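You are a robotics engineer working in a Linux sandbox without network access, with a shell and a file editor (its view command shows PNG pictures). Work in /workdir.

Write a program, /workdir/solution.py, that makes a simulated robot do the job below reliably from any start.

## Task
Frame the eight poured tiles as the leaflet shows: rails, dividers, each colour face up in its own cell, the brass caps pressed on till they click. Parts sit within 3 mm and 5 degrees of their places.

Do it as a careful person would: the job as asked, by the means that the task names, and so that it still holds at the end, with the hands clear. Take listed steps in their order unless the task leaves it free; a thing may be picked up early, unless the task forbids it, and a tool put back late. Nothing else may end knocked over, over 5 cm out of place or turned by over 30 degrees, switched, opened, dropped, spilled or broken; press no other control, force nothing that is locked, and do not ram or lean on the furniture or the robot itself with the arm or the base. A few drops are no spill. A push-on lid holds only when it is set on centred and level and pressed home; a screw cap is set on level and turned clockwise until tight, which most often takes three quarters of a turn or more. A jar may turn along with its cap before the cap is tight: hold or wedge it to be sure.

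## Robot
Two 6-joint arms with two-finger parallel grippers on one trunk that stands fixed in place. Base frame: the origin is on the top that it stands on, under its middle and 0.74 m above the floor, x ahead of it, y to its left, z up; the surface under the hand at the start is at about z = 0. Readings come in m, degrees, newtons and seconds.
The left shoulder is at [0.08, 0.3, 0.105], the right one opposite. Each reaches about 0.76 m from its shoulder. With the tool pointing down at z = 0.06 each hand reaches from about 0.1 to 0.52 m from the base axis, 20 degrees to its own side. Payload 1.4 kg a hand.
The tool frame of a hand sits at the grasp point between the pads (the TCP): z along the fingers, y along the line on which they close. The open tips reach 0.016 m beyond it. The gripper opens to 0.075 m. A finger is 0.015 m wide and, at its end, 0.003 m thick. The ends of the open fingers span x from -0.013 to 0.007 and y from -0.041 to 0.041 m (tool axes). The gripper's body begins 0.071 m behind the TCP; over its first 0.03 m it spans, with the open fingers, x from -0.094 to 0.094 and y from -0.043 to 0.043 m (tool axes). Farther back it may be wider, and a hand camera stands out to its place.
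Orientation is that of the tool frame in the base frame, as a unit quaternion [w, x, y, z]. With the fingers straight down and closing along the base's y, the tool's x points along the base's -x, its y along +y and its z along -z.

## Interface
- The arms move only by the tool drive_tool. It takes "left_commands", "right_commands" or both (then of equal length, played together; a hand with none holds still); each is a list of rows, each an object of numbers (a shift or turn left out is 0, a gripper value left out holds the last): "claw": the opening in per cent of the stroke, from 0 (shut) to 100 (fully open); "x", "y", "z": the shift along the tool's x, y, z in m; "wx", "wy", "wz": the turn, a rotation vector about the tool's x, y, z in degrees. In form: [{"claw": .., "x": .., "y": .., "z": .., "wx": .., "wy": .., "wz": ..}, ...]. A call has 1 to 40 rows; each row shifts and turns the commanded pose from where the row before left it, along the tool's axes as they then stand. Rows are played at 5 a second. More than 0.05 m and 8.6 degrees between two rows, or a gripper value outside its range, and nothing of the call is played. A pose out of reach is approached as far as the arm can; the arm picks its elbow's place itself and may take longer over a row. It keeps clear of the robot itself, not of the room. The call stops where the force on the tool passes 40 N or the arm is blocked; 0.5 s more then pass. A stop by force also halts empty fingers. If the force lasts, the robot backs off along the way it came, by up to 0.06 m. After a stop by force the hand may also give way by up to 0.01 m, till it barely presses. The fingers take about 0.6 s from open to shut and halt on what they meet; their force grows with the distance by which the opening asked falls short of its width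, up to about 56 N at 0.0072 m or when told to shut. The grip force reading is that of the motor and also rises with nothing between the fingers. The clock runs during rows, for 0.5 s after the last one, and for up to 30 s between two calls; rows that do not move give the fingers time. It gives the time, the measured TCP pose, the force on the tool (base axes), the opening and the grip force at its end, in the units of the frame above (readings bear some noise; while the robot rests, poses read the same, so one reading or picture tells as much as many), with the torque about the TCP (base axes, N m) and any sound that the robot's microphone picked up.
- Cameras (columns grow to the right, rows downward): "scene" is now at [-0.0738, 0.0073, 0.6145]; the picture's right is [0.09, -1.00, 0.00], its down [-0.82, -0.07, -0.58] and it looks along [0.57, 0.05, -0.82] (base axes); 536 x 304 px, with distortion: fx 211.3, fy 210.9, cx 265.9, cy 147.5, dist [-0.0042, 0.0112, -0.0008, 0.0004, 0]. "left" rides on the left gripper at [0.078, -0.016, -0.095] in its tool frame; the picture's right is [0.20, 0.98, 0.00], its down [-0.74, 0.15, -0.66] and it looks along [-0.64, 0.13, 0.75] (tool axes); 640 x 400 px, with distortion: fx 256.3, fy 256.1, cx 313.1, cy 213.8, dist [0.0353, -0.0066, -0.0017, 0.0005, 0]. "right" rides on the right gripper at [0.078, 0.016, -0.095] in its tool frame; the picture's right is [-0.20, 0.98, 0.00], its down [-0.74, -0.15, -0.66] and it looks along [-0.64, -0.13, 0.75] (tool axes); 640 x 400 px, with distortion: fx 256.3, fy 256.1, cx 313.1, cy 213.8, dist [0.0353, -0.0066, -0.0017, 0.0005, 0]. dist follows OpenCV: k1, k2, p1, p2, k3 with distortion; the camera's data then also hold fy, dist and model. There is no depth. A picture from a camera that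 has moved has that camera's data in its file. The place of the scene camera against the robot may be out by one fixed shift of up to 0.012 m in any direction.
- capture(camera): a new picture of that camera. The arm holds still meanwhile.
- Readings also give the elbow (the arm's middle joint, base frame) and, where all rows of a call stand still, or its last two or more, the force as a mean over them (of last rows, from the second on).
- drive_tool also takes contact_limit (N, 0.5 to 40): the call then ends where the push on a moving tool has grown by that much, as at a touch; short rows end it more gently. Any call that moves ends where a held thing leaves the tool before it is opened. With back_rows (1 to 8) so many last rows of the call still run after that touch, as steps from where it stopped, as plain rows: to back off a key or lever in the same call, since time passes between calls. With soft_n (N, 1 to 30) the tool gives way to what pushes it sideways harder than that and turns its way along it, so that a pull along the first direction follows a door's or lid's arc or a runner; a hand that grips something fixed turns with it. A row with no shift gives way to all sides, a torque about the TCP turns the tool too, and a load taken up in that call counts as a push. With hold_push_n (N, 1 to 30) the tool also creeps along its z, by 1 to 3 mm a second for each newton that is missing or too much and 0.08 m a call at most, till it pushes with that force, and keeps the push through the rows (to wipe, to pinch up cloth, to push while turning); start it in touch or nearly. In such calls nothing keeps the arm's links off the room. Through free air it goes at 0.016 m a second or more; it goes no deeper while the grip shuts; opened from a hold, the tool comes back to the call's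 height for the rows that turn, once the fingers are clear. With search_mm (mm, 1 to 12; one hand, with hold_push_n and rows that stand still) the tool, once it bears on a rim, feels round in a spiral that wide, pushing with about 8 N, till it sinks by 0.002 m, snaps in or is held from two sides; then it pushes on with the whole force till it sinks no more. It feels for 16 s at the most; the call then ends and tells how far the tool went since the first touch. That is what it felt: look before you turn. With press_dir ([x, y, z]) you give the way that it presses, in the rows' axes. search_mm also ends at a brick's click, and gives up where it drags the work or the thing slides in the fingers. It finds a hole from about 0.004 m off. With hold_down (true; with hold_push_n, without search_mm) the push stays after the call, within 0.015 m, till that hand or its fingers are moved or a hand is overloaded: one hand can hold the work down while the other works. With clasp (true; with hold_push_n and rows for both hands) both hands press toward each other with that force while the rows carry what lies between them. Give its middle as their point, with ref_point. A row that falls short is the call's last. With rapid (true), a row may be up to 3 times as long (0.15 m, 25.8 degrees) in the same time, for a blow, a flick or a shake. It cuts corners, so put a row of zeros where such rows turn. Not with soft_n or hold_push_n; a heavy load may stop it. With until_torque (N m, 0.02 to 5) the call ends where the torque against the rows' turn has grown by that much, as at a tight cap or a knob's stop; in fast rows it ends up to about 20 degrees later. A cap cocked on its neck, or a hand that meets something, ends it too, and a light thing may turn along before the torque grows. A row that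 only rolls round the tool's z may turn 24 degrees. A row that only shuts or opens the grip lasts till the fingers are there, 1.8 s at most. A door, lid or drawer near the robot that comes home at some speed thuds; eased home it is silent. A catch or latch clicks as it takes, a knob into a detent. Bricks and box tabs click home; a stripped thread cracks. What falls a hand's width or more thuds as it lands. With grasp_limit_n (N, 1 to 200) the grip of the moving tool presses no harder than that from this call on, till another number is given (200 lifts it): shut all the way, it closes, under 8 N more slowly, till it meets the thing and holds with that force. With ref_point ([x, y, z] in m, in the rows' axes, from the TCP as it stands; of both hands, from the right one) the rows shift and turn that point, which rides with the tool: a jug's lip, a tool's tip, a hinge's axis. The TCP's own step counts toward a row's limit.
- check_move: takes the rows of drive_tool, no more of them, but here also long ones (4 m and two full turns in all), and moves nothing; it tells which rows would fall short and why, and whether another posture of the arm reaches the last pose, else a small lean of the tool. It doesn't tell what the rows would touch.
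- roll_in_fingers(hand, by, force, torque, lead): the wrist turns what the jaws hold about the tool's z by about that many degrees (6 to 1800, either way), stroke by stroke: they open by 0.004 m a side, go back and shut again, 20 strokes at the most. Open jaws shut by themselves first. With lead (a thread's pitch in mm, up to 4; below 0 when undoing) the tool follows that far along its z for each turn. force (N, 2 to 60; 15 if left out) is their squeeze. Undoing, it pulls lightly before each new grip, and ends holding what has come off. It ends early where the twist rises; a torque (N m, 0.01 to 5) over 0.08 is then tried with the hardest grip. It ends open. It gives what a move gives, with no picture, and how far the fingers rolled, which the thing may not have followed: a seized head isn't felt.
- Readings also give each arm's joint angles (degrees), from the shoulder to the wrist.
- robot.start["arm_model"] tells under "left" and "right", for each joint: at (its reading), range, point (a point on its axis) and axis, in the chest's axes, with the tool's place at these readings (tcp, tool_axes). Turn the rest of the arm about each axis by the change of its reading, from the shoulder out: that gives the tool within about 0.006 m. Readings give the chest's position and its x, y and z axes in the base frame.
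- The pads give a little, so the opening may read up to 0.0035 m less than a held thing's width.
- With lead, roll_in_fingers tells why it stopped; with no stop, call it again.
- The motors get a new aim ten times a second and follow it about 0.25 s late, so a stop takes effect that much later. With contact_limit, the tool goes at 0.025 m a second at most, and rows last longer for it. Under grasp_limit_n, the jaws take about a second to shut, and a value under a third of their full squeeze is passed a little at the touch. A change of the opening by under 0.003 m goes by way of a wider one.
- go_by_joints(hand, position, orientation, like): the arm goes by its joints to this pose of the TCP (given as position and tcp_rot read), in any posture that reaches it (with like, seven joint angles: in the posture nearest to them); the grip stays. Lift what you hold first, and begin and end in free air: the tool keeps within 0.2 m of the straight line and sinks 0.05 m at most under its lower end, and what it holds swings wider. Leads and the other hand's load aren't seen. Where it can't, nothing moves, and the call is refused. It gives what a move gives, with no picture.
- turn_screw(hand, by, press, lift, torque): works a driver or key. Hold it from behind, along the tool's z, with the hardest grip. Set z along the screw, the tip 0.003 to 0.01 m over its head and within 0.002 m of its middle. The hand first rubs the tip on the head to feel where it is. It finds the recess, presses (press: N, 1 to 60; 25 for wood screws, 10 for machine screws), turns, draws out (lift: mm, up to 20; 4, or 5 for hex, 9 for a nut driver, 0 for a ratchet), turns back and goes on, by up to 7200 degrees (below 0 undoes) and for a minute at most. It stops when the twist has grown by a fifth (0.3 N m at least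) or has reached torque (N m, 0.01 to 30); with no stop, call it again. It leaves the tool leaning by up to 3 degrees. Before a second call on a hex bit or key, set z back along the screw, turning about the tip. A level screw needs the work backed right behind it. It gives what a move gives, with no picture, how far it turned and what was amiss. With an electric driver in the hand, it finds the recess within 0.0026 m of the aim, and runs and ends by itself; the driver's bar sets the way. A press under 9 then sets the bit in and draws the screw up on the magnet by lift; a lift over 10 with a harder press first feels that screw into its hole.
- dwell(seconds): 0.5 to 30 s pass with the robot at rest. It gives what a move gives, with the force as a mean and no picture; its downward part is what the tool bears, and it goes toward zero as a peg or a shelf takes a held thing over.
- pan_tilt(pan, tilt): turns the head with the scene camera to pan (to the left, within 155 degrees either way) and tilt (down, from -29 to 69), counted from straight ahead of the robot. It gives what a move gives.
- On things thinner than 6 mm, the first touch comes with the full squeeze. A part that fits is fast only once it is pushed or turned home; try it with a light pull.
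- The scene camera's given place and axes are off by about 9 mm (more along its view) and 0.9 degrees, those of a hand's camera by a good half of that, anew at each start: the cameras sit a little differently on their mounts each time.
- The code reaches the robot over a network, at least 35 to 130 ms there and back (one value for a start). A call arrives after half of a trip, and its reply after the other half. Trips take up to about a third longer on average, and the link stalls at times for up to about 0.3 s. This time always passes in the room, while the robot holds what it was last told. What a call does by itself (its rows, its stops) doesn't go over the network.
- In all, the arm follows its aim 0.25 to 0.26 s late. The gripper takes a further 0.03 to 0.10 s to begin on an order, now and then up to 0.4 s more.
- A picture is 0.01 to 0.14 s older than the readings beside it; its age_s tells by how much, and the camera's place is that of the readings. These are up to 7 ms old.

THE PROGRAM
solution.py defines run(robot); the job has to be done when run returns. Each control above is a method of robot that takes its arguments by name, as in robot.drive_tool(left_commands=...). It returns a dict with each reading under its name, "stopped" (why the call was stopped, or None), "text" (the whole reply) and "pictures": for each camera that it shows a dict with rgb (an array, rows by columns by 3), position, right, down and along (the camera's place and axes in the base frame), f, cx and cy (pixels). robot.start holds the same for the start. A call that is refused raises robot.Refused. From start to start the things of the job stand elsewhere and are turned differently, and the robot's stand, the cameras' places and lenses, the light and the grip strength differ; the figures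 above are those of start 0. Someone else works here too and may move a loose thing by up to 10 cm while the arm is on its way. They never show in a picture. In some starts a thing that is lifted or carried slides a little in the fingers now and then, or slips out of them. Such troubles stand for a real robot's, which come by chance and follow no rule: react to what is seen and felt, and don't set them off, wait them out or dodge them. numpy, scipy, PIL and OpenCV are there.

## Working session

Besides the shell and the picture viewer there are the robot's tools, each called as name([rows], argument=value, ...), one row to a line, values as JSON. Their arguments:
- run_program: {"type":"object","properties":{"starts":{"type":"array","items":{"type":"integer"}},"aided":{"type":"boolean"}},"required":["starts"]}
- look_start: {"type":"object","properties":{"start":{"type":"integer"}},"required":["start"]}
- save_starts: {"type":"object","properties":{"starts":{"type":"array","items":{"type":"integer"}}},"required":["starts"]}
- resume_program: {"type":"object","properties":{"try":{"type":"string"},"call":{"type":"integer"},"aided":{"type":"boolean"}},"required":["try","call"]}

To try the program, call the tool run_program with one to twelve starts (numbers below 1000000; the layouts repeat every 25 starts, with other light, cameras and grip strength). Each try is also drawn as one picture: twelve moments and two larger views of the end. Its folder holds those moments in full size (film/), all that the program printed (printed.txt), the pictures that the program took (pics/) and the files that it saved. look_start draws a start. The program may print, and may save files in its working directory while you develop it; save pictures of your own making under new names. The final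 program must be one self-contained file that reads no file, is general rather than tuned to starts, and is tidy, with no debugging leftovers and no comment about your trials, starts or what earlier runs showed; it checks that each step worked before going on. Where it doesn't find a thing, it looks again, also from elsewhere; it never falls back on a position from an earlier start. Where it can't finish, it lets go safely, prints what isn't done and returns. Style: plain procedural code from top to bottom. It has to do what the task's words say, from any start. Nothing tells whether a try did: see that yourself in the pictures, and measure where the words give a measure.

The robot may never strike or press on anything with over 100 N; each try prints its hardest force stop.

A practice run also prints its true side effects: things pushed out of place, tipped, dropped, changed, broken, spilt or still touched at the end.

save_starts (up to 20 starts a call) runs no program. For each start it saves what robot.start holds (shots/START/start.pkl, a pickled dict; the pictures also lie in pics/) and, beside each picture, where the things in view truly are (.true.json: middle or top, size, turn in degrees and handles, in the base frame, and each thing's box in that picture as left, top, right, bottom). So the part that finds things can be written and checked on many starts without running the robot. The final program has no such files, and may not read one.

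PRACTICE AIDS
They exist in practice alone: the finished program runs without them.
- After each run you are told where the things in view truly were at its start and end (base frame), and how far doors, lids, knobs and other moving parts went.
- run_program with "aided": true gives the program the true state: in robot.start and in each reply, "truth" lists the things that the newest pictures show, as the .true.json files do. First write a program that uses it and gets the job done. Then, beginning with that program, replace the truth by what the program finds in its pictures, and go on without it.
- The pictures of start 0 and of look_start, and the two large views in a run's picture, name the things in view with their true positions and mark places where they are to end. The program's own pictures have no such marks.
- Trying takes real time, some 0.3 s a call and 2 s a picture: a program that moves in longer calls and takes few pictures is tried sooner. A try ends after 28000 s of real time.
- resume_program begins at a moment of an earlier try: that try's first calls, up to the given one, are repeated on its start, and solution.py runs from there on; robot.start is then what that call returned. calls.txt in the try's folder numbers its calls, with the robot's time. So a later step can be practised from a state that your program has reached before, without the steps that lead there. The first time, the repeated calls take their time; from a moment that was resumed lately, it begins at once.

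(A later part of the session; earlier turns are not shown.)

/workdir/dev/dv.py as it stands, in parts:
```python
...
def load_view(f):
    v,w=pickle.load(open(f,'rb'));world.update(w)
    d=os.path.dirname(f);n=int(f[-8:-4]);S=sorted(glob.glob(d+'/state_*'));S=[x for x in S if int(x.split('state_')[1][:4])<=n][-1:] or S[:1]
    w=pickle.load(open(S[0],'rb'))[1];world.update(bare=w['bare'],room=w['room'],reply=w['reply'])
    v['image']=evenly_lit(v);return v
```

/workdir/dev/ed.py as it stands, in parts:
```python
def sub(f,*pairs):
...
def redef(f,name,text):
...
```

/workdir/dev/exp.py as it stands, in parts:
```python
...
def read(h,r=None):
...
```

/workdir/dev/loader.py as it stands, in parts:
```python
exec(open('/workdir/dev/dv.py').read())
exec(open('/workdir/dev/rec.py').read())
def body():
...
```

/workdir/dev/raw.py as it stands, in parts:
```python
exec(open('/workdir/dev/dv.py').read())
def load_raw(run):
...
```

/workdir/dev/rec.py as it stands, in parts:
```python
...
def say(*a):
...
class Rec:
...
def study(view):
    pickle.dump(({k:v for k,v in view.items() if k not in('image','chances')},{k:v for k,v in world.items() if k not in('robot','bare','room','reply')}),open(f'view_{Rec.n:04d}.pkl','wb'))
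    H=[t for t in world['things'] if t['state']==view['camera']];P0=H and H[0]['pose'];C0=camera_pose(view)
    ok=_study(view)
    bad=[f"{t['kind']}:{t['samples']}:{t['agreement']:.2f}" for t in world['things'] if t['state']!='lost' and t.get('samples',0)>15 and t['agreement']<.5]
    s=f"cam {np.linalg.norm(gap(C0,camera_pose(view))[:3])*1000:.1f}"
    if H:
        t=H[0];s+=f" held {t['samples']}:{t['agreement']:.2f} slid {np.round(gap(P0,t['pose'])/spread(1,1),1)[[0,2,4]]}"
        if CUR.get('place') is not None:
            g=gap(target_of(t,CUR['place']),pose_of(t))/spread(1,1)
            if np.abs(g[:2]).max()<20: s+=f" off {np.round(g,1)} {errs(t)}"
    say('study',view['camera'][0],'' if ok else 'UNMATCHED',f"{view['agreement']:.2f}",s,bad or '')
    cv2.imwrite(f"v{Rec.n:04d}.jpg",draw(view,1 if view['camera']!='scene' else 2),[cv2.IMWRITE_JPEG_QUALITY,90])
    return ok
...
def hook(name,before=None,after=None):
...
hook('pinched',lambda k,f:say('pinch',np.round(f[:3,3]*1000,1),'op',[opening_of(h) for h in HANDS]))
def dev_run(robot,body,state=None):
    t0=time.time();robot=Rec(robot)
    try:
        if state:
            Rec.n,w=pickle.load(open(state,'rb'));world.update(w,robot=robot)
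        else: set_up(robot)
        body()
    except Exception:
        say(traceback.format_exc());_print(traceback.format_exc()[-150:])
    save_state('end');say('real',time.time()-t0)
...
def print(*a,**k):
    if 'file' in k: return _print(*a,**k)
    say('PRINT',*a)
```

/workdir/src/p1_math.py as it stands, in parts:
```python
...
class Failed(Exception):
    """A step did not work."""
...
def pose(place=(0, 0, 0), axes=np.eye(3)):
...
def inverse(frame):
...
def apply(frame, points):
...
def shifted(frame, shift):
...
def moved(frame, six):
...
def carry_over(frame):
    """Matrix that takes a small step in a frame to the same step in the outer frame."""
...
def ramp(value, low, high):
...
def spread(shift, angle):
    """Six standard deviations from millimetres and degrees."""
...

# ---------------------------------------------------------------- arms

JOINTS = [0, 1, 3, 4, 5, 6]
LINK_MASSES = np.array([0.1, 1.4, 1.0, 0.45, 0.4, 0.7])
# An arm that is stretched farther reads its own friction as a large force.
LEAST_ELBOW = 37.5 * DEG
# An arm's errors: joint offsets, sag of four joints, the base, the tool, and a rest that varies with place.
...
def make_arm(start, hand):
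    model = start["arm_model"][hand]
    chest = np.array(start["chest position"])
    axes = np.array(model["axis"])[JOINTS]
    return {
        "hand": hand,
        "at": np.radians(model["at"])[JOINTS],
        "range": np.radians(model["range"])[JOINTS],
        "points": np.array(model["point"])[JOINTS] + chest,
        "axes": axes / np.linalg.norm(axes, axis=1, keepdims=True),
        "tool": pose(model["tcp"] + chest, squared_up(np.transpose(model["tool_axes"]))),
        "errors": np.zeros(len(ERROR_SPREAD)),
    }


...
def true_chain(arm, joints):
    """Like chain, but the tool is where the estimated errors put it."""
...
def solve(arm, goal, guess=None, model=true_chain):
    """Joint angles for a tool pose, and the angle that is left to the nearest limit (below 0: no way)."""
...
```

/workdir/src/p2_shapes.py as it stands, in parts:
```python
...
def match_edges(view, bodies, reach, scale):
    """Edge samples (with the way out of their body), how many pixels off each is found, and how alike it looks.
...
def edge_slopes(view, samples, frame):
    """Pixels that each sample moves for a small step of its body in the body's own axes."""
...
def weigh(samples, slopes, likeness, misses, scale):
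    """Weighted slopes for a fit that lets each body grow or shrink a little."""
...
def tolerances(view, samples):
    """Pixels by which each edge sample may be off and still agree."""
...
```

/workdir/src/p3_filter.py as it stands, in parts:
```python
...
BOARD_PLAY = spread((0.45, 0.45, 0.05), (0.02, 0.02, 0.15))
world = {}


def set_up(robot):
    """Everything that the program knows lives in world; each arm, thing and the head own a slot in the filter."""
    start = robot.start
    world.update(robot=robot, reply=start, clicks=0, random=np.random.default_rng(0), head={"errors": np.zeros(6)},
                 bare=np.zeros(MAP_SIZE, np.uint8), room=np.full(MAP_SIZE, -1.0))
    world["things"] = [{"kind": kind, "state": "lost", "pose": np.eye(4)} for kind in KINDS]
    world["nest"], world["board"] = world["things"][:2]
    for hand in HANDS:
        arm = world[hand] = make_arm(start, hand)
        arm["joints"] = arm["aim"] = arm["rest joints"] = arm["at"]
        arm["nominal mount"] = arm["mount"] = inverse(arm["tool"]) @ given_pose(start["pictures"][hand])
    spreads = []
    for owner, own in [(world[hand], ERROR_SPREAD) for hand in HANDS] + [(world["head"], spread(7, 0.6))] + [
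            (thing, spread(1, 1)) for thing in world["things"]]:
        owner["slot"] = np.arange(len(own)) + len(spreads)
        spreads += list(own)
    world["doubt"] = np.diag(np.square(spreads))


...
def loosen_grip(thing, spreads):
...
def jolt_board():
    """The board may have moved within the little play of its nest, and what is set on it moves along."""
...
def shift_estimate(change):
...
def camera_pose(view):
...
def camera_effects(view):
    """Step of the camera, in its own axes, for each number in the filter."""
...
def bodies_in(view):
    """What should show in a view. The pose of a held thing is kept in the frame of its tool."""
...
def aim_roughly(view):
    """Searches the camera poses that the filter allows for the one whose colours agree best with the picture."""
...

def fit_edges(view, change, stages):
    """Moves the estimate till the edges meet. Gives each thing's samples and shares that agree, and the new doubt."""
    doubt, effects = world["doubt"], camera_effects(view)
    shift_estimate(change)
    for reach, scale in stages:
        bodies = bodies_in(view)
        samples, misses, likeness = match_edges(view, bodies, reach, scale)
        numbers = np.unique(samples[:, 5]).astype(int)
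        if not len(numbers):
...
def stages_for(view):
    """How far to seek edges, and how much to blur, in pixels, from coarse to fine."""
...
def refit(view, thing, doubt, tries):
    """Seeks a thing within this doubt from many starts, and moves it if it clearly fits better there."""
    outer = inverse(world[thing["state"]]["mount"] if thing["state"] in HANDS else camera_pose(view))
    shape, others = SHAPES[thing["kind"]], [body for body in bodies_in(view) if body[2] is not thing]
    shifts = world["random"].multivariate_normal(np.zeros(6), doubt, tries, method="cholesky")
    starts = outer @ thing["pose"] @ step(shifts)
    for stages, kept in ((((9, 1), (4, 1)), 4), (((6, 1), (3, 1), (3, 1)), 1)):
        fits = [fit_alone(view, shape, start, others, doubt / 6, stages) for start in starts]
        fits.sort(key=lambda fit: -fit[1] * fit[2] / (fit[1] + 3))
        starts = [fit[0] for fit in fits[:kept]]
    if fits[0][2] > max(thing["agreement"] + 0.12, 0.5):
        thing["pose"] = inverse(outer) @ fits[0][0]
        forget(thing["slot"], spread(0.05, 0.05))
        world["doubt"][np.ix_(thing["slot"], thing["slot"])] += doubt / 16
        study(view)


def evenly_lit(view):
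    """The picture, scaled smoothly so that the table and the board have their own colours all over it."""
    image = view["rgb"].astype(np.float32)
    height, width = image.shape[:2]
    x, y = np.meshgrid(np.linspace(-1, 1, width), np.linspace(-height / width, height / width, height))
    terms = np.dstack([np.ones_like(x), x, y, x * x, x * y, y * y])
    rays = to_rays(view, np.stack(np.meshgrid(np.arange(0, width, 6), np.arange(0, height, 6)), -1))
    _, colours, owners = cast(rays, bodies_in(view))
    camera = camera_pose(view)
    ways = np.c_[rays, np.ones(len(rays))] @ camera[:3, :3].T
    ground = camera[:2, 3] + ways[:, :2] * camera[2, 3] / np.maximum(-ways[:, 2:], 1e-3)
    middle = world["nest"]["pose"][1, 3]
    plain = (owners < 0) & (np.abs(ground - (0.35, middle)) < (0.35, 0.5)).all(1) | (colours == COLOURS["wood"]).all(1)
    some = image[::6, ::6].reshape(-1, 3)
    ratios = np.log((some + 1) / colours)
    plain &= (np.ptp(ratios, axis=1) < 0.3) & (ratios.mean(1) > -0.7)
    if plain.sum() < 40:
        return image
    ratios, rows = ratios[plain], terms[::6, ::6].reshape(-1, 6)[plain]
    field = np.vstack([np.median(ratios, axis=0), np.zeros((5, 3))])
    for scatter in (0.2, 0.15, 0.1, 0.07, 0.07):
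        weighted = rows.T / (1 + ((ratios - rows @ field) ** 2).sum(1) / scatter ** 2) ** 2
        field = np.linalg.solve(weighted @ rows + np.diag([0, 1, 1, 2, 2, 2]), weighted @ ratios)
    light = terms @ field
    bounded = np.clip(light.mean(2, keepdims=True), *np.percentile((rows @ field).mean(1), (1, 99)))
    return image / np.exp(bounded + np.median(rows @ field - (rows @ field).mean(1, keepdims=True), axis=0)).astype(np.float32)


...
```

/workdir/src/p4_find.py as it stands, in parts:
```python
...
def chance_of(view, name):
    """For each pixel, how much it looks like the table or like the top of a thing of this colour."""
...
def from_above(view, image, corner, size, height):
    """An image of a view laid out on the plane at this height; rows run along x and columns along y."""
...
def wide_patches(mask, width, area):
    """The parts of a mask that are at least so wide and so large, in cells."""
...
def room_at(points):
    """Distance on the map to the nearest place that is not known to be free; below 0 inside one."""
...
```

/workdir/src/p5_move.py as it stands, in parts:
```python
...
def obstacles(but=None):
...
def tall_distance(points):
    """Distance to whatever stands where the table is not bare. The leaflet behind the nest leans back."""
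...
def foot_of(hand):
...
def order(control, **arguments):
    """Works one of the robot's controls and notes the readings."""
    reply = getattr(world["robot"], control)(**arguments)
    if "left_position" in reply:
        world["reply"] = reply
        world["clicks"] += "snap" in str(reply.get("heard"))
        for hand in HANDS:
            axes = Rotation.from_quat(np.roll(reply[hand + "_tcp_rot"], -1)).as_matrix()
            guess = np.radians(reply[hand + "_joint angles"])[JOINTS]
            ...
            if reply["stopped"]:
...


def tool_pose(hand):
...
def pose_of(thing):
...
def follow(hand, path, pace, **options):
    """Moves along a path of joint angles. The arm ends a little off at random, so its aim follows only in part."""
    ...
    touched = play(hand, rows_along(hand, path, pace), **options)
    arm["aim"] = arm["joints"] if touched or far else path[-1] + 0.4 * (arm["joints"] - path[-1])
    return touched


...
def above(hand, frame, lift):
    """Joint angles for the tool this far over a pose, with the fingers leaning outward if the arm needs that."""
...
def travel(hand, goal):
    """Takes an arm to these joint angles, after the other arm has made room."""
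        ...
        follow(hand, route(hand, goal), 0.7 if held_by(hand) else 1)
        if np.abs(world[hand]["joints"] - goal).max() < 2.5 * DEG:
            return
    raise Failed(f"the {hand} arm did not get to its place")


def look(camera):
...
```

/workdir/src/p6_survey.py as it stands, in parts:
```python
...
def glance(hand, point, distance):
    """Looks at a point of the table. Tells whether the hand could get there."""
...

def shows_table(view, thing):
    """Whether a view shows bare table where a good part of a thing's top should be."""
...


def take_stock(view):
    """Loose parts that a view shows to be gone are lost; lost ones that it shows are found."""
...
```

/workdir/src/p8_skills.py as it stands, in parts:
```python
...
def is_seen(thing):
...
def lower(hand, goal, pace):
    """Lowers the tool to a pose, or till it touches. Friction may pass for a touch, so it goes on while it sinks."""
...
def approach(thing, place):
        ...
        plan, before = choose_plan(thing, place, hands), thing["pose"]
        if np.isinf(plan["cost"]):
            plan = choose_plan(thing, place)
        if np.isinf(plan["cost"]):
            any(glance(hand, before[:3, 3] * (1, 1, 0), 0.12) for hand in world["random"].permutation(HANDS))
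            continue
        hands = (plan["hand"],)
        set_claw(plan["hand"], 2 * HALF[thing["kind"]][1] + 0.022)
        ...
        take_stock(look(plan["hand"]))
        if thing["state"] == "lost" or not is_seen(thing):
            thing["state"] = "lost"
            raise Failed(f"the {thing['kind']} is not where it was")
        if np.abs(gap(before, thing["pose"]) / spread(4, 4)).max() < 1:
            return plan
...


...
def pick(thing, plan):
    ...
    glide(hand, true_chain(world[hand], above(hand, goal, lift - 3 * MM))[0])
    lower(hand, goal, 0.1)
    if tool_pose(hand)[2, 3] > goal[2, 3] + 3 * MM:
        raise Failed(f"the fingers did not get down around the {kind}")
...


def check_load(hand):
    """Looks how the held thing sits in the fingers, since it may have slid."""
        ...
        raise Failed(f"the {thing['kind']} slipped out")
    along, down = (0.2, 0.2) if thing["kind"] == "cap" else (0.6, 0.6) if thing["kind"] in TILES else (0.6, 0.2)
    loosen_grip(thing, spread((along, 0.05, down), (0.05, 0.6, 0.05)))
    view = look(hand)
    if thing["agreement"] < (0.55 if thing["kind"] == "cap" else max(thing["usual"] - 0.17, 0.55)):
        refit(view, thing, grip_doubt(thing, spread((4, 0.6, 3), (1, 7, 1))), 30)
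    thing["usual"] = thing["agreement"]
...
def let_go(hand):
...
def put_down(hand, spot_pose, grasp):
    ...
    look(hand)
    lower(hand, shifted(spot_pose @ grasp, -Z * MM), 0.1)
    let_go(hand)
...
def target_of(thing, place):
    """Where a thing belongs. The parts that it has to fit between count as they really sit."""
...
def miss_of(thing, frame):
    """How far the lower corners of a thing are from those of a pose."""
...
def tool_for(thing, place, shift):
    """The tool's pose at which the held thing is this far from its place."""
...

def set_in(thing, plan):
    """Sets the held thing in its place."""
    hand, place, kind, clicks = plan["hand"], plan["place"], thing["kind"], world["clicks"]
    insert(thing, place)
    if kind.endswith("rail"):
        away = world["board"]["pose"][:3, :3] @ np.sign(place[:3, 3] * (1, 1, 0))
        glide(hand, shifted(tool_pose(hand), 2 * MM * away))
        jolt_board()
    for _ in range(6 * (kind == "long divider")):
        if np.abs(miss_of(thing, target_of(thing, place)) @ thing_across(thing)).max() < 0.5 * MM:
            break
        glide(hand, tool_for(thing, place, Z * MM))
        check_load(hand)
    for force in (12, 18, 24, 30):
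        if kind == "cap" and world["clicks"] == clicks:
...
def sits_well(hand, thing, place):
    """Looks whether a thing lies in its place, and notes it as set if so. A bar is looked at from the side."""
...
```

```bash
cd /workdir; export OPENBLAS_NUM_THREADS=1; python3 - <<'E'
exec(open('/workdir/dev/ed.py').read())
sub('p1','LEAST_ELBOW = 37.5 * DEG','LEAST_ELBOW = 30 * DEG','''        "errors": np.zeros(len(ERROR_SPREAD)),
''','''        "errors": np.zeros(len(ERROR_SPREAD)),
        "awkward": [],
''')
# lighting
sub('p3','''    middle = world["nest"]["pose"][1, 3]
    plain = (owners < 0) & (np.abs(ground - (0.35, middle)) < (0.35, 0.5)).all(1) | (colours == COLOURS["wood"]).all(1)
''','''    table = (np.abs(ground - (0.35, world["nest"]["pose"][1, 3])) < (0.35, 0.5)).all(1)
    table &= (room_at(ground) > 0) | (not world["bare"].any())
    plain = (owners < 0) & table | (colours == COLOURS["wood"]).all(1)
''')
redef('p3','fit_edges','''def fit_edges(view, change, things):
    """Moves the estimate till the edges of these things meet. Notes how well each agrees, and gives the new doubt."""
    doubt, effects, wanted = world["doubt"], camera_effects(view), [id(thing) for thing in things]
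    shift_estimate(change)
    for thing in world["things"]:
        thing.update(UNSEEN)
    for reach, scale in stages_for(view):
        bodies = [(shape, frame, use and id(use) in wanted and use) for shape, frame, use in bodies_in(view)]
        samples, misses, likeness = match_edges(view, bodies, reach, scale)
        numbers = np.unique(samples[:, 5]).astype(int)
        if not len(numbers):
            return doubt
        links, slopes = np.zeros((len(numbers), 6, len(doubt))), np.zeros((len(samples), len(numbers), 6))
        members = samples[:, 5] == numbers[:, None]
        for i, number in enumerate(numbers):
            _, frame, thing = bodies[number]
            links[i] = -carry_over(inverse(frame)) @ effects * (thing["state"] not in HANDS)
            links[i, :, thing["slot"]] += np.eye(6)
            slopes[members[i], i] = edge_slopes(view, samples[members[i]], frame)
        crosswise = np.abs(slopes.sum(1)[:, 0]) > 0.4 * np.linalg.norm(slopes.sum(1)[:, :3], axis=1)
        links, slopes = links.reshape(-1, len(doubt)), slopes.reshape(len(samples), -1)
        allowed = links @ doubt @ links.T + np.diag(np.tile(VIEW_SPREAD, len(numbers)) ** 2)
        whole, left = misses + slopes @ (links @ change), misses
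        sizes, trusted = tolerances(view, samples), np.ones(len(samples), bool)
        for width in np.geomspace(reach, 0.5 * scale + 0.1 * reach, 8):
            weighted = weigh(samples, slopes, likeness * trusted, left / (width * sizes), scale)
            blend = np.linalg.inv(np.eye(len(allowed)) + weighted @ slopes @ allowed)
            pull = blend @ weighted @ whole
            left = whole - slopes @ (allowed @ pull)
            agreeing = (likeness > 0.45) & (np.abs(left) < sizes)
            shares = (members & agreeing).sum(1) / members.sum(1)
            trusted = (shares > 0.4) @ members if reach <= 3 and width < 1.2 else trusted
        shift_estimate(doubt @ (links.T @ pull) - change)
        change = doubt @ (links.T @ pull)
    for number, own in zip(numbers, members):
        ahead = apply(inverse(bodies[number][1]), samples[:, :3])[:, 0] > 0
        *halves, ends = [(agreeing[own & part].sum() + 2) / ((own & part).sum() + 3) for part in (ahead, ~ahead, crosswise)]
        bodies[number][2].update({"samples": own.sum(), "agreement": agreeing[own].mean(), "worse half": min(halves),
                                  "ends": ends})
    gain = links @ doubt
    doubt = doubt - gain.T @ blend @ weighted @ slopes @ gain
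    return (doubt + doubt.T) / 2
''')
redef('p3','study','''def may_be_hidden(view, thing):
    """Whether something tall may stand between a hand's camera and a distant loose thing."""
    if view["camera"] == "scene" or thing["state"] != "loose":
        return False
    sight = np.linspace(camera_pose(view)[:3, 3], thing["pose"][:3, 3], 20)
    return np.linalg.norm(sight[-1] - sight[0]) > 0.22 and tall_distance(sight).min() < 0


def study(view):
    """Corrects the filter with a picture. Tells whether the picture could be matched with what is known."""
    owners = [world["left"], world["right"], world["head"]] + world["things"]
    before = [dict(owner) for owner in owners]
    things = [thing for thing in world["things"] if not may_be_hidden(view, thing)]
    effects, doubt = camera_effects(view), world["doubt"]
    blur = np.sqrt(np.diag(effects @ doubt @ effects.T) @ [25, 25, 10, 1, 1, 0.5]) * view["f"]
    for attempt in range(int(blur > 8), 3):
        new_doubt = fit_edges(view, aim_roughly(view) if attempt else np.zeros(len(doubt)), things)
        marks = np.array([(thing["samples"], thing["agreement"]) for thing in things if thing["state"] not in HANDS])
        view["agreement"] = marks.prod(1).sum() / max(marks[:, 0].sum(), 1)
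        if view["agreement"] > 0.55 or marks[:, 0].sum() < 15 and not attempt:
            world["doubt"] = new_doubt
            return True
        for owner, old in zip(owners, before):
            owner.update(old)
    world["doubt"] = fit_edges(view, np.zeros(len(doubt)), [thing for thing in things if thing["state"] in HANDS])
    return False
''')
sub('p3','world = {}\n','UNSEEN = {"samples": 0, "agreement": 0.0, "worse half": 0.0, "ends": 0.0}\nworld = {}\n',
 '''[{"kind": kind, "state": "lost", "pose": np.eye(4)} for kind in KINDS]''','''[dict(UNSEEN, kind=kind, state="lost", pose=np.eye(4)) for kind in KINDS]''',
 'max(thing["agreement"] + 0.12, 0.5)','max(thing["agreement"] + 0.18, 0.5)')
sub('p5','''        world["reply"] = reply
        world["clicks"] += "snap" in str(reply.get("heard"))
''','''        world["reply"] = reply
''','''    if "left_position" in reply:''','''    world["clicks"] += "snap" in str(reply.get("heard"))
    if "left_position" in reply:''',
'''    arm["aim"] = arm["joints"] if touched or far else path[-1] + 0.4 * (arm["joints"] - path[-1])
''','''    goal = true_chain(arm, path[-1])[0]
    short = any("out of reach" in key for key in world["reply"]) and not is_near(tool_pose(hand), goal, 4, 2)
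    arm["awkward"] += [goal] * (short and not touched)
    arm["aim"] = arm["joints"] if touched or far or short else path[-1] + 0.4 * (arm["joints"] - path[-1])
''',
'''        if np.abs(world[hand]["joints"] - goal).max() < 2.5 * DEG:
            return''','''        if is_near(tool_pose(hand), true_chain(world[hand], goal)[0], 12, 4):
            return''')
redef('p5','glide','''def trace(hand, frames, pace, **options):
    """Takes the tool through true poses that lie close together."""
    joints, room = solve(world[hand], frames, world[hand]["joints"])
    if room.min() < -0.5 * DEG:
        world[hand]["awkward"].append(frames[-1])
        raise Failed(f"the {hand} arm can't reach that far")
    return follow(hand, joints, pace, **options)


def glide(hand, goal, pace=0.3, **options):
    """Takes the tool straight to a true pose."""
    start = tool_pose(hand)
    return trace(hand, moved(start, gap(start, goal) * np.linspace(0.25, 1, 4)[:, None]), pace, **options)
''')
sub('p1','''

# ---------------------------------------------------------------- arms''','''

def is_near(one, other, shift, angle):
    """Whether two poses are within so many millimetres and degrees along each axis."""
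    return (np.abs(gap(one, other)) < spread(shift, angle)).all(-1)


# ---------------------------------------------------------------- arms''')
sub('p7','for y in (64, 0, -64)]','for y in (0, 64, -64)]',
'np.arange(-15, 41, 5), rolls))','PITCHES, rolls))','FINGER_GAP = 2.5 * MM\n','FINGER_GAP = 2.5 * MM\nPITCHES = (*range(-15, 41, 5), 44, 48)\n',
'''    return pose(places, axes), 0.25 * rank + ((pitch - 12) / 25) ** 2 + (roll / 10) ** 2
''','''    tools = pose(places, axes)
    low = (apply(tools, BODY_BALLS[:, :3])[..., 2] - BODY_BALLS[:, 3]).min(1) + HALF[kind][2]
    costs = 0.25 * rank + ((pitch - 12) / 25) ** 2 + (roll / 10) ** 2 + ramp(low, 0.015, 0)
    return tools[low > 0], costs[low > 0]
''','''< 0.64
''','''< 0.65
''','''1.5 * ramp(room, 8, 1.5)
                                 + 3 * ramp(near, 4 * MM, 0) ** 2 + 3 * ramp(around, 0.025, 0) ** 2, np.inf)
''','''2.5 * ramp(room, 9, 1.5)
                                 + 3 * ramp(near, 4 * MM, 0) ** 2 + 3 * ramp(around, 0.025, 0) ** 2, np.inf)
        for frame in world[hand]["awkward"]:
            costs[likely] += 1.5 * is_near(frames[likely], frame, (25, 25, 100), 12)
''')
redef('p7','make_relay','''def make_relay(thing, place, hands):
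    """The best way to take a thing to a free spot from which it can go to its place."""
    kind, others, plans = thing["kind"], obstacles(thing), [{"cost": np.inf}]
    rough_tools, rough_costs = grasps(kind, True)
    picks = {hand: ways_to_hold(hand, kind, thing["pose"], rough_tools, 0.008, others) for hand in hands}
    hands, spots = [hand for hand in hands if np.isfinite(picks[hand][0]).any()], free_spots(thing)
    if not hands or not len(spots):
        return plans[0]
    (tools, costs), onward = grasps(kind, False), np.full(len(spots), np.inf)
    for hand in HANDS:
        sets = costs + ways_to_hold(hand, kind, world["board"]["pose"] @ place, tools, (ENTRY[kind] + 4) * MM, others)[0]
        few = np.argsort(sets)[:4]
        onward = np.minimum(onward, (sets[few] + ways_to_hold(hand, kind, spots, tools[few], 0.012, others)[0]).min(1))
    spots, onward = spots[np.argsort(onward)[:60]], np.sort(onward)[:60]
    onward = onward + 2 * np.linalg.norm(spots[:, :3, 3] - thing["pose"][:3, 3], axis=1)
    for hand in hands:
        costs, first = rough_costs + picks[hand][0], picks[hand][1]
        few = np.argsort(costs)[:6]
        puts, last = ways_to_hold(hand, kind, spots, rough_tools[few], 0.012, others)
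        totals = costs[few] + puts + onward[:, None]
        where, how = np.unravel_index(totals.argmin(), totals.shape)
        twin = twins(kind)[first[few[how]]]
        plans.append({"hand": hand, "cost": totals.min() + 2, "grasp": twin @ rough_tools[few[how]],
                      "spot": spots[where] @ twins(kind)[last[where, how]] @ inverse(twin)})
    return min(plans, key=lambda plan: plan["cost"])
''')
sub('p6','''def shows_table(''','''def peer_at(point):
    """Looks at the table around a point from some new place."""
    for _ in range(12):
        near = (point + world["random"].normal(0, 0.05, 3)) * (1, 1, 0)
        hands = sorted(HANDS, key=lambda hand: np.linalg.norm(near - foot_of(hand)))
        if any(glance(hand, near, world["random"].uniform(0.11, 0.26)) for hand in hands):
            return


def shows_table(''')
redef('p8','lower','''def lower(hand, goal, pace, force):
    """Lowers the tool to a pose, or till it touches. Friction may pass for a touch, so it goes on while it sinks."""
    for _ in range(4):
        height = tool_pose(hand)[2, 3]
        if not glide(hand, goal, pace, contact_limit=force) or tool_pose(hand)[2, 3] > height - MM:
            return
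        if tool_pose(hand)[2, 3] < goal[2, 3] + 2 * MM:
            return
''')
sub('p8','''        if np.isinf(plan["cost"]):
            plan = choose_plan(thing, place)
        if np.isinf(plan["cost"]):
            any(glance(hand, before[:3, 3] * (1, 1, 0), 0.12) for hand in world["random"].permutation(HANDS))
            continue
''','''        if np.isinf(plan["cost"]) and hands != HANDS:
            plan = choose_plan(thing, place, HANDS)
        if np.isinf(plan["cost"]):
            peer_at(before[:3, 3])
            continue
''','''        if thing["state"] == "lost" or not is_seen(thing):''','''        if thing["state"] == "lost" or not is_seen(thing) or thing["ends"] < 0.3:''',
'if np.abs(gap(before, thing["pose"]) / spread(4, 4)).max() < 1:','if is_near(before, thing["pose"], 4, 4):',
'''    lower(hand, goal, 0.1)
    if tool_pose(hand)[2, 3] > goal[2, 3] + 3 * MM:''','''    lower(hand, goal, 0.1, 12)
    if not is_near(tool_pose(hand), goal, (4, 4, 3), 3):''',
'''    along, down = (0.2, 0.2) if thing["kind"] == "cap" else (0.6, 0.6) if thing["kind"] in TILES else (0.6, 0.2)
''','''    if thing["kind"] == "cap":
        look(hand)
        return
    along, down = (0.6, 0.6) if thing["kind"] in TILES else (0.6, 0.2)
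''','''(0.55 if thing["kind"] == "cap" else max(thing["usual"] - 0.17, 0.55)):''','''max(thing["usual"] - 0.2, 0.55) or thing["ends"] < 0.3:''',
'lower(hand, shifted(spot_pose @ grasp, -Z * MM), 0.1)','lower(hand, shifted(spot_pose @ grasp, -Z * 2 * MM), 0.1, 8)')
redef('p8','insert','''def sink(thing, place, goal):
    """Lowers the held thing till it touches, and gives the heights of its lower corners over its place."""
    lower(thing["state"], goal, 0.06, 6)
    jolt_board()
    loosen_grip(thing, spread((0.2, 0, 0.2), (0, 1.5, 0)))
    check_load(thing["state"])
    return miss_of(thing, target_of(thing, place))[:, 2]


def wiggle(thing, place, size):
    """Circles about the place with a light push, so that a thing that has caught on an edge slides off it."""
    hand, shares = thing["state"], np.linspace(0, 1, 40)
    start = tool_pose(hand)
    middle = -miss_of(thing, target_of(thing, place)).mean(0) * (1, 1, 0)
    angles = 2 * np.pi * (3 * shares + world["random"].random())
    radii = size * np.interp(shares, (0, 0.08, 0.92, 1), (0, 0.45, 1, 0))
    shifts = np.c_[radii * np.cos(angles), radii * np.sin(angles), -np.interp(shares, (0, 0.1, 1), (0, 1.5, 3.5)) * MM]
    trace(hand, shifted(start, shifts + middle * ramp(shares, 0, 0.08)[:, None]), 0.05, contact_limit=20)


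def press(thing, place, clicks):
    """Presses a cap on, and tells whether it has clicked home."""
    for force in (14, 20, 28):
        if world["clicks"] == clicks:
            glide(thing["state"], shifted(tool_pose(thing["state"]), -Z * 0.02), 0.05, contact_limit=force)
    return world["clicks"] > clicks or is_near(pose_of(thing), target_of(thing, place), (2.5, 2.5, 0.8), 180)


def insert(thing, place):
    """Lowers the held thing into its place. Where it catches it is wiggled, or else lifted and tried again."""
    hand, kind, clicks = thing["state"], thing["kind"], world["clicks"]
    height = entry = ENTRY[kind] * MM
    travel(hand, above(hand, tool_for(thing, place, Z * 0), entry + 0.014))
    check_load(hand)
    for attempt in range(5):
        glide(hand, tool_for(thing, place, Z * (height + 3 * MM)))
        check_load(hand)
        heights, before = sink(thing, place, tool_for(thing, place, -Z * 3 * MM)), np.inf
        limit = (4.5 if kind == "cap" else 2.5 + 0.4 * attempt) * MM
        while heights.max() > limit + MM or heights.mean() > limit:
            if world["clicks"] > clicks or heights.mean() > before - 1.5 * MM:
                break
            wiggle(thing, place, (3 + 0.4 * attempt) * MM)
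            before, depth = heights.mean(), miss_of(thing, target_of(thing, place))[:, 2].mean()
            heights = sink(thing, place, shifted(tool_pose(hand), -Z * (depth + 3 * MM)))
        else:
            if kind != "cap" or press(thing, place, clicks):
                return
            heights += entry
        if kind == "cap" and world["clicks"] > clicks:
            return
        height = min(heights.max(), entry)
    world[hand]["awkward"].append(tool_pose(hand))
    raise Failed(f"the {kind} does not go in")


def centre(thing, place):
    """Brings the long divider to the middle. Each move ends a little off at random, so it is repeated till one hits."""
    notches = np.outer((-64, 64), X) * MM
    for attempt in range(20):
        across = apply(inverse(target_of(thing, place)) @ pose_of(thing), notches)[:, 1]
        if np.abs(across).max() < (0.4 + 0.02 * attempt) * MM:
            return
        glide(thing["state"], tool_for(thing, place, Z * MM))
        check_load(thing["state"])
''')
redef('p8','set_in','''def set_in(thing, plan):
    """Sets the held thing in its place. Rails are pushed outward, to leave room for what goes between them."""
    hand, place, kind = plan["hand"], plan["place"], thing["kind"]
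    insert(thing, place)
    if kind.endswith("rail"):
        away = world["board"]["pose"][:3, :3] @ np.sign(place[:3, 3] * (1, 1, 0))
        glide(hand, shifted(tool_pose(hand), 3.5 * MM * away))
        jolt_board()
    if kind == "long divider":
        centre(thing, place)
    let_go(hand)
    if not sits_well(hand, thing, place):
        raise Failed(f"the {kind} does not sit right")
''')
redef('p8','thing_across','')
sub('p8','''    view = look(hand)
    if not is_seen(thing) or thing["worse half"] < 0.5 or np.abs(miss_of(thing, world["board"]["pose"] @ place)).max() > 2.5 * MM:
''','''    view = take_stock(look(hand))
    fits = is_seen(thing) and thing["worse half"] > 0.5
    if thing["kind"] != "cap" and not (fits and np.abs(miss_of(thing, world["board"]["pose"] @ place)).max() < 2.5 * MM):
''')
sub('p7','def choose_plan(thing, place, hands=HANDS):','def choose_plan(thing, place, hands):')
s=open('dev/rec.py').read()
s=s.replace('''s+=f" held {t['samples']}:{t['agreement']:.2f} slid''','''s+=f" held {t['samples']}:{t['agreement']:.2f}:{t['ends']:.1f} slid''')
s=s.replace("world.update(w,robot=robot)","world.update(w,robot=robot);[world[h].setdefault('awkward',[]) for h in HANDS];[t.setdefault('ends',1) for t in world['things']]")
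s=s.replace("def dev_run(","hook('wiggle',lambda t,p,s:say('WIGGLE'))\ndef dev_run(")
s=s.replace("    say('PRINT',*a)","    say('PRINT',*a);Rec.fails+=1\n    if Rec.fails>MAXFAIL: raise RuntimeError('too many')\nRec.fails=0;MAXFAIL=14")
s=s.replace("""pickle.dump(({k:v for k,v in view.items() if k not in('image','chances')}""","""pickle.dump(({k:v for k,v in dict(view,truth=Rec.truth).items() if k not in('image','chances')}""")
open('dev/rec.py','w').write(s)
s=open('dev/dv.py').read()
s=s.replace("    v['image']=evenly_lit(v);return v","    [world[h].setdefault('awkward',[]) for h in HANDS];v['image']=evenly_lit(v);return v")
open('dev/dv.py','w').write(s)
E
cat > t.py <<'E'
exec(open('dev/raw.py').read())
R={}
for run in ('017_start100','017_start101','017_start102','017_start103'):
  for f in sorted(glob.glob(f'runs/{run}/view_*.pkl'))[8::2]:
    if run=='017_start100' and int(f[-8:-4])>180: break
    v=load_view(f)
    if v['camera']=='scene': continue
    ok=study(v);C=camera_pose(v)
    if not ok: print('unmatched',run,f[-8:-4])
    b=wide_patches(from_above(v,chance_of(v,'bare')*v['clear'],MAP_CORNER,MAP_SIZE,0.)>.5,7,600)
    n=world['nest']['pose'][:2,3];lo=((n+(.2,-.12)-MAP_CORNER)/CELL).astype(int);c=b[lo[0]:lo[0]+80,lo[1]:lo[1]+140].sum()
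    if c>50: print('leaflet',run,f[-8:-4],c)
    for t in world['things'][2:]:
        if t['samples']>5 and t['agreement']>.4 and (t['state'] in HANDS or t['state']=='loose' and np.linalg.norm(t['pose'][:3,3]-C[:3,3])<.22):
            R.setdefault((t['kind'] if t['kind'] not in TILES else 'tile',t['state']=='loose'),[]).append((round(float(t['ends']),2),run[-3:]+':'+f[-8:-4]))
for k,L in R.items(): print(k,len(L),sorted(L)[:4],np.median([a for a,b in L]))
E
time python3 t.py
```

```text
leaflet 017_start103 0082 4837
('long rail', False) 20 [(0.9, '103:0053'), (0.9, '103:0059'), (0.9, '103:0086'), (0.92, '101:0074')] 0.95
('long rail', True) 4 [(0.85, '100:0067'), (0.88, '100:0058'), (0.96, '103:0031'), (0.98, '101:0060')] 0.9199999999999999
('short rail', True) 12 [(0.67, '100:0087'), (0.67, '100:0095'), (0.67, '102:0090'), (0.7, '102:0184')] 0.795
('short rail', False) 43 [(0.61, '101:0167'), (0.65, '101:0162'), (0.79, '102:0106'), (0.81, '101:0152')] 0.9
('tile', True) 83 [(0.59, '103:0211'), (0.77, '101:0041'), (0.77, '101:0320'), (0.81, '101:0033')] 0.95
('long divider', True) 4 [(0.81, '100:0124'), (0.81, '103:0218'), (0.89, '100:0144'), (0.91, '100:0152')] 0.8500000000000001
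('cap', True) 41 [(0.75, '100:0173'), (0.76, '101:0210'), (0.82, '101:0069'), (0.82, '103:0218')] 0.92
('cap', False) 19 [(0.5, '103:0168'), (0.67, '100:0152'), (0.67, '100:0156'), (0.67, '100:0165')] 0.8
('short divider', True) 41 [(0.21, '101:0237'), (0.23, '101:0229'), (0.64, '103:0265'), (0.64, '103:0273')] 0.82
('long divider', False) 5 [(0.43, '101:0284'), (0.64, '101:0288'), (0.67, '101:0292'), (0.67, '101:0296')] 0.67
('short divider', False) 26 [(0.7, '101:0383'), (0.75, '101:0330'), (0.75, '101:0354'), (0.75, '101:0456')] 0.86Traceback (most recent call last):
  File "<stdin>", line 124, in <module>
  File "<string>", line 5, in sub
AssertionError: ('/workdir/src/p7_plan.py', '< 0.64\n', 0)

real	1m37.071s
user	1m31.875s
sys	0m4.944s
```

```bash
cd /workdir; wc -l src/*.py dev/*.py; cat dev/ed.py; cat build.py; cat dev/loader.py
```

```text
   200 src/p1_math.py
   267 src/p2_shapes.py
   302 src/p3_filter.py
   213 src/p4_find.py
   236 src/p5_move.py
   100 src/p6_survey.py
   127 src/p7_plan.py
   223 src/p8_skills.py
    71 src/p9_run.py
    34 dev/ba.py
    55 dev/dv.py
    12 dev/ed.py
    47 dev/exp.py
    39 dev/geo.py
    51 dev/kin.py
     6 dev/loader.py
    16 dev/raw.py
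    72 dev/rec.py
   156 dev/vis.py
  2227 total
def sub(f,*pairs):
    f='/workdir/src/'+[n for n in sorted(__import__('os').listdir('/workdir/src')) if n.startswith(f)][0] if len(f)==2 else f
    s=open(f).read()
    for a,b in zip(pairs[::2],pairs[1::2]):
        assert s.count(a)==1,(f,a,s.count(a))
        s=s.replace(a,b)
    open(f,'w').write(s)
def redef(f,name,text):
    import re
    f='/workdir/src/'+[n for n in sorted(__import__('os').listdir('/workdir/src')) if n.startswith(f)][0]
    s=open(f).read();a=s.index('def '+name+'(');m=re.search(r'\n\n\n(?=\S)',s[a:]);b=a+m.start() if m else len(s.rstrip())
    open(f,'w').write(s[:a]+text.strip('\n')+s[b:] if text else s[:a]+s[b+3:])
import glob
s=''.join(open(f).read() for f in sorted(glob.glob('/workdir/src/p*.py')))
open('/workdir/solution.py','w').write(s);compile(s,'s','exec');print(len(s.splitlines()),'lines, longest',max(map(len,s.splitlines())))
exec(open('/workdir/dev/dv.py').read())
exec(open('/workdir/dev/rec.py').read())
def body():
    survey();work();recover();park(HANDS);_print('ALL SET')
def run(robot):
    dev_run(robot,body)
```

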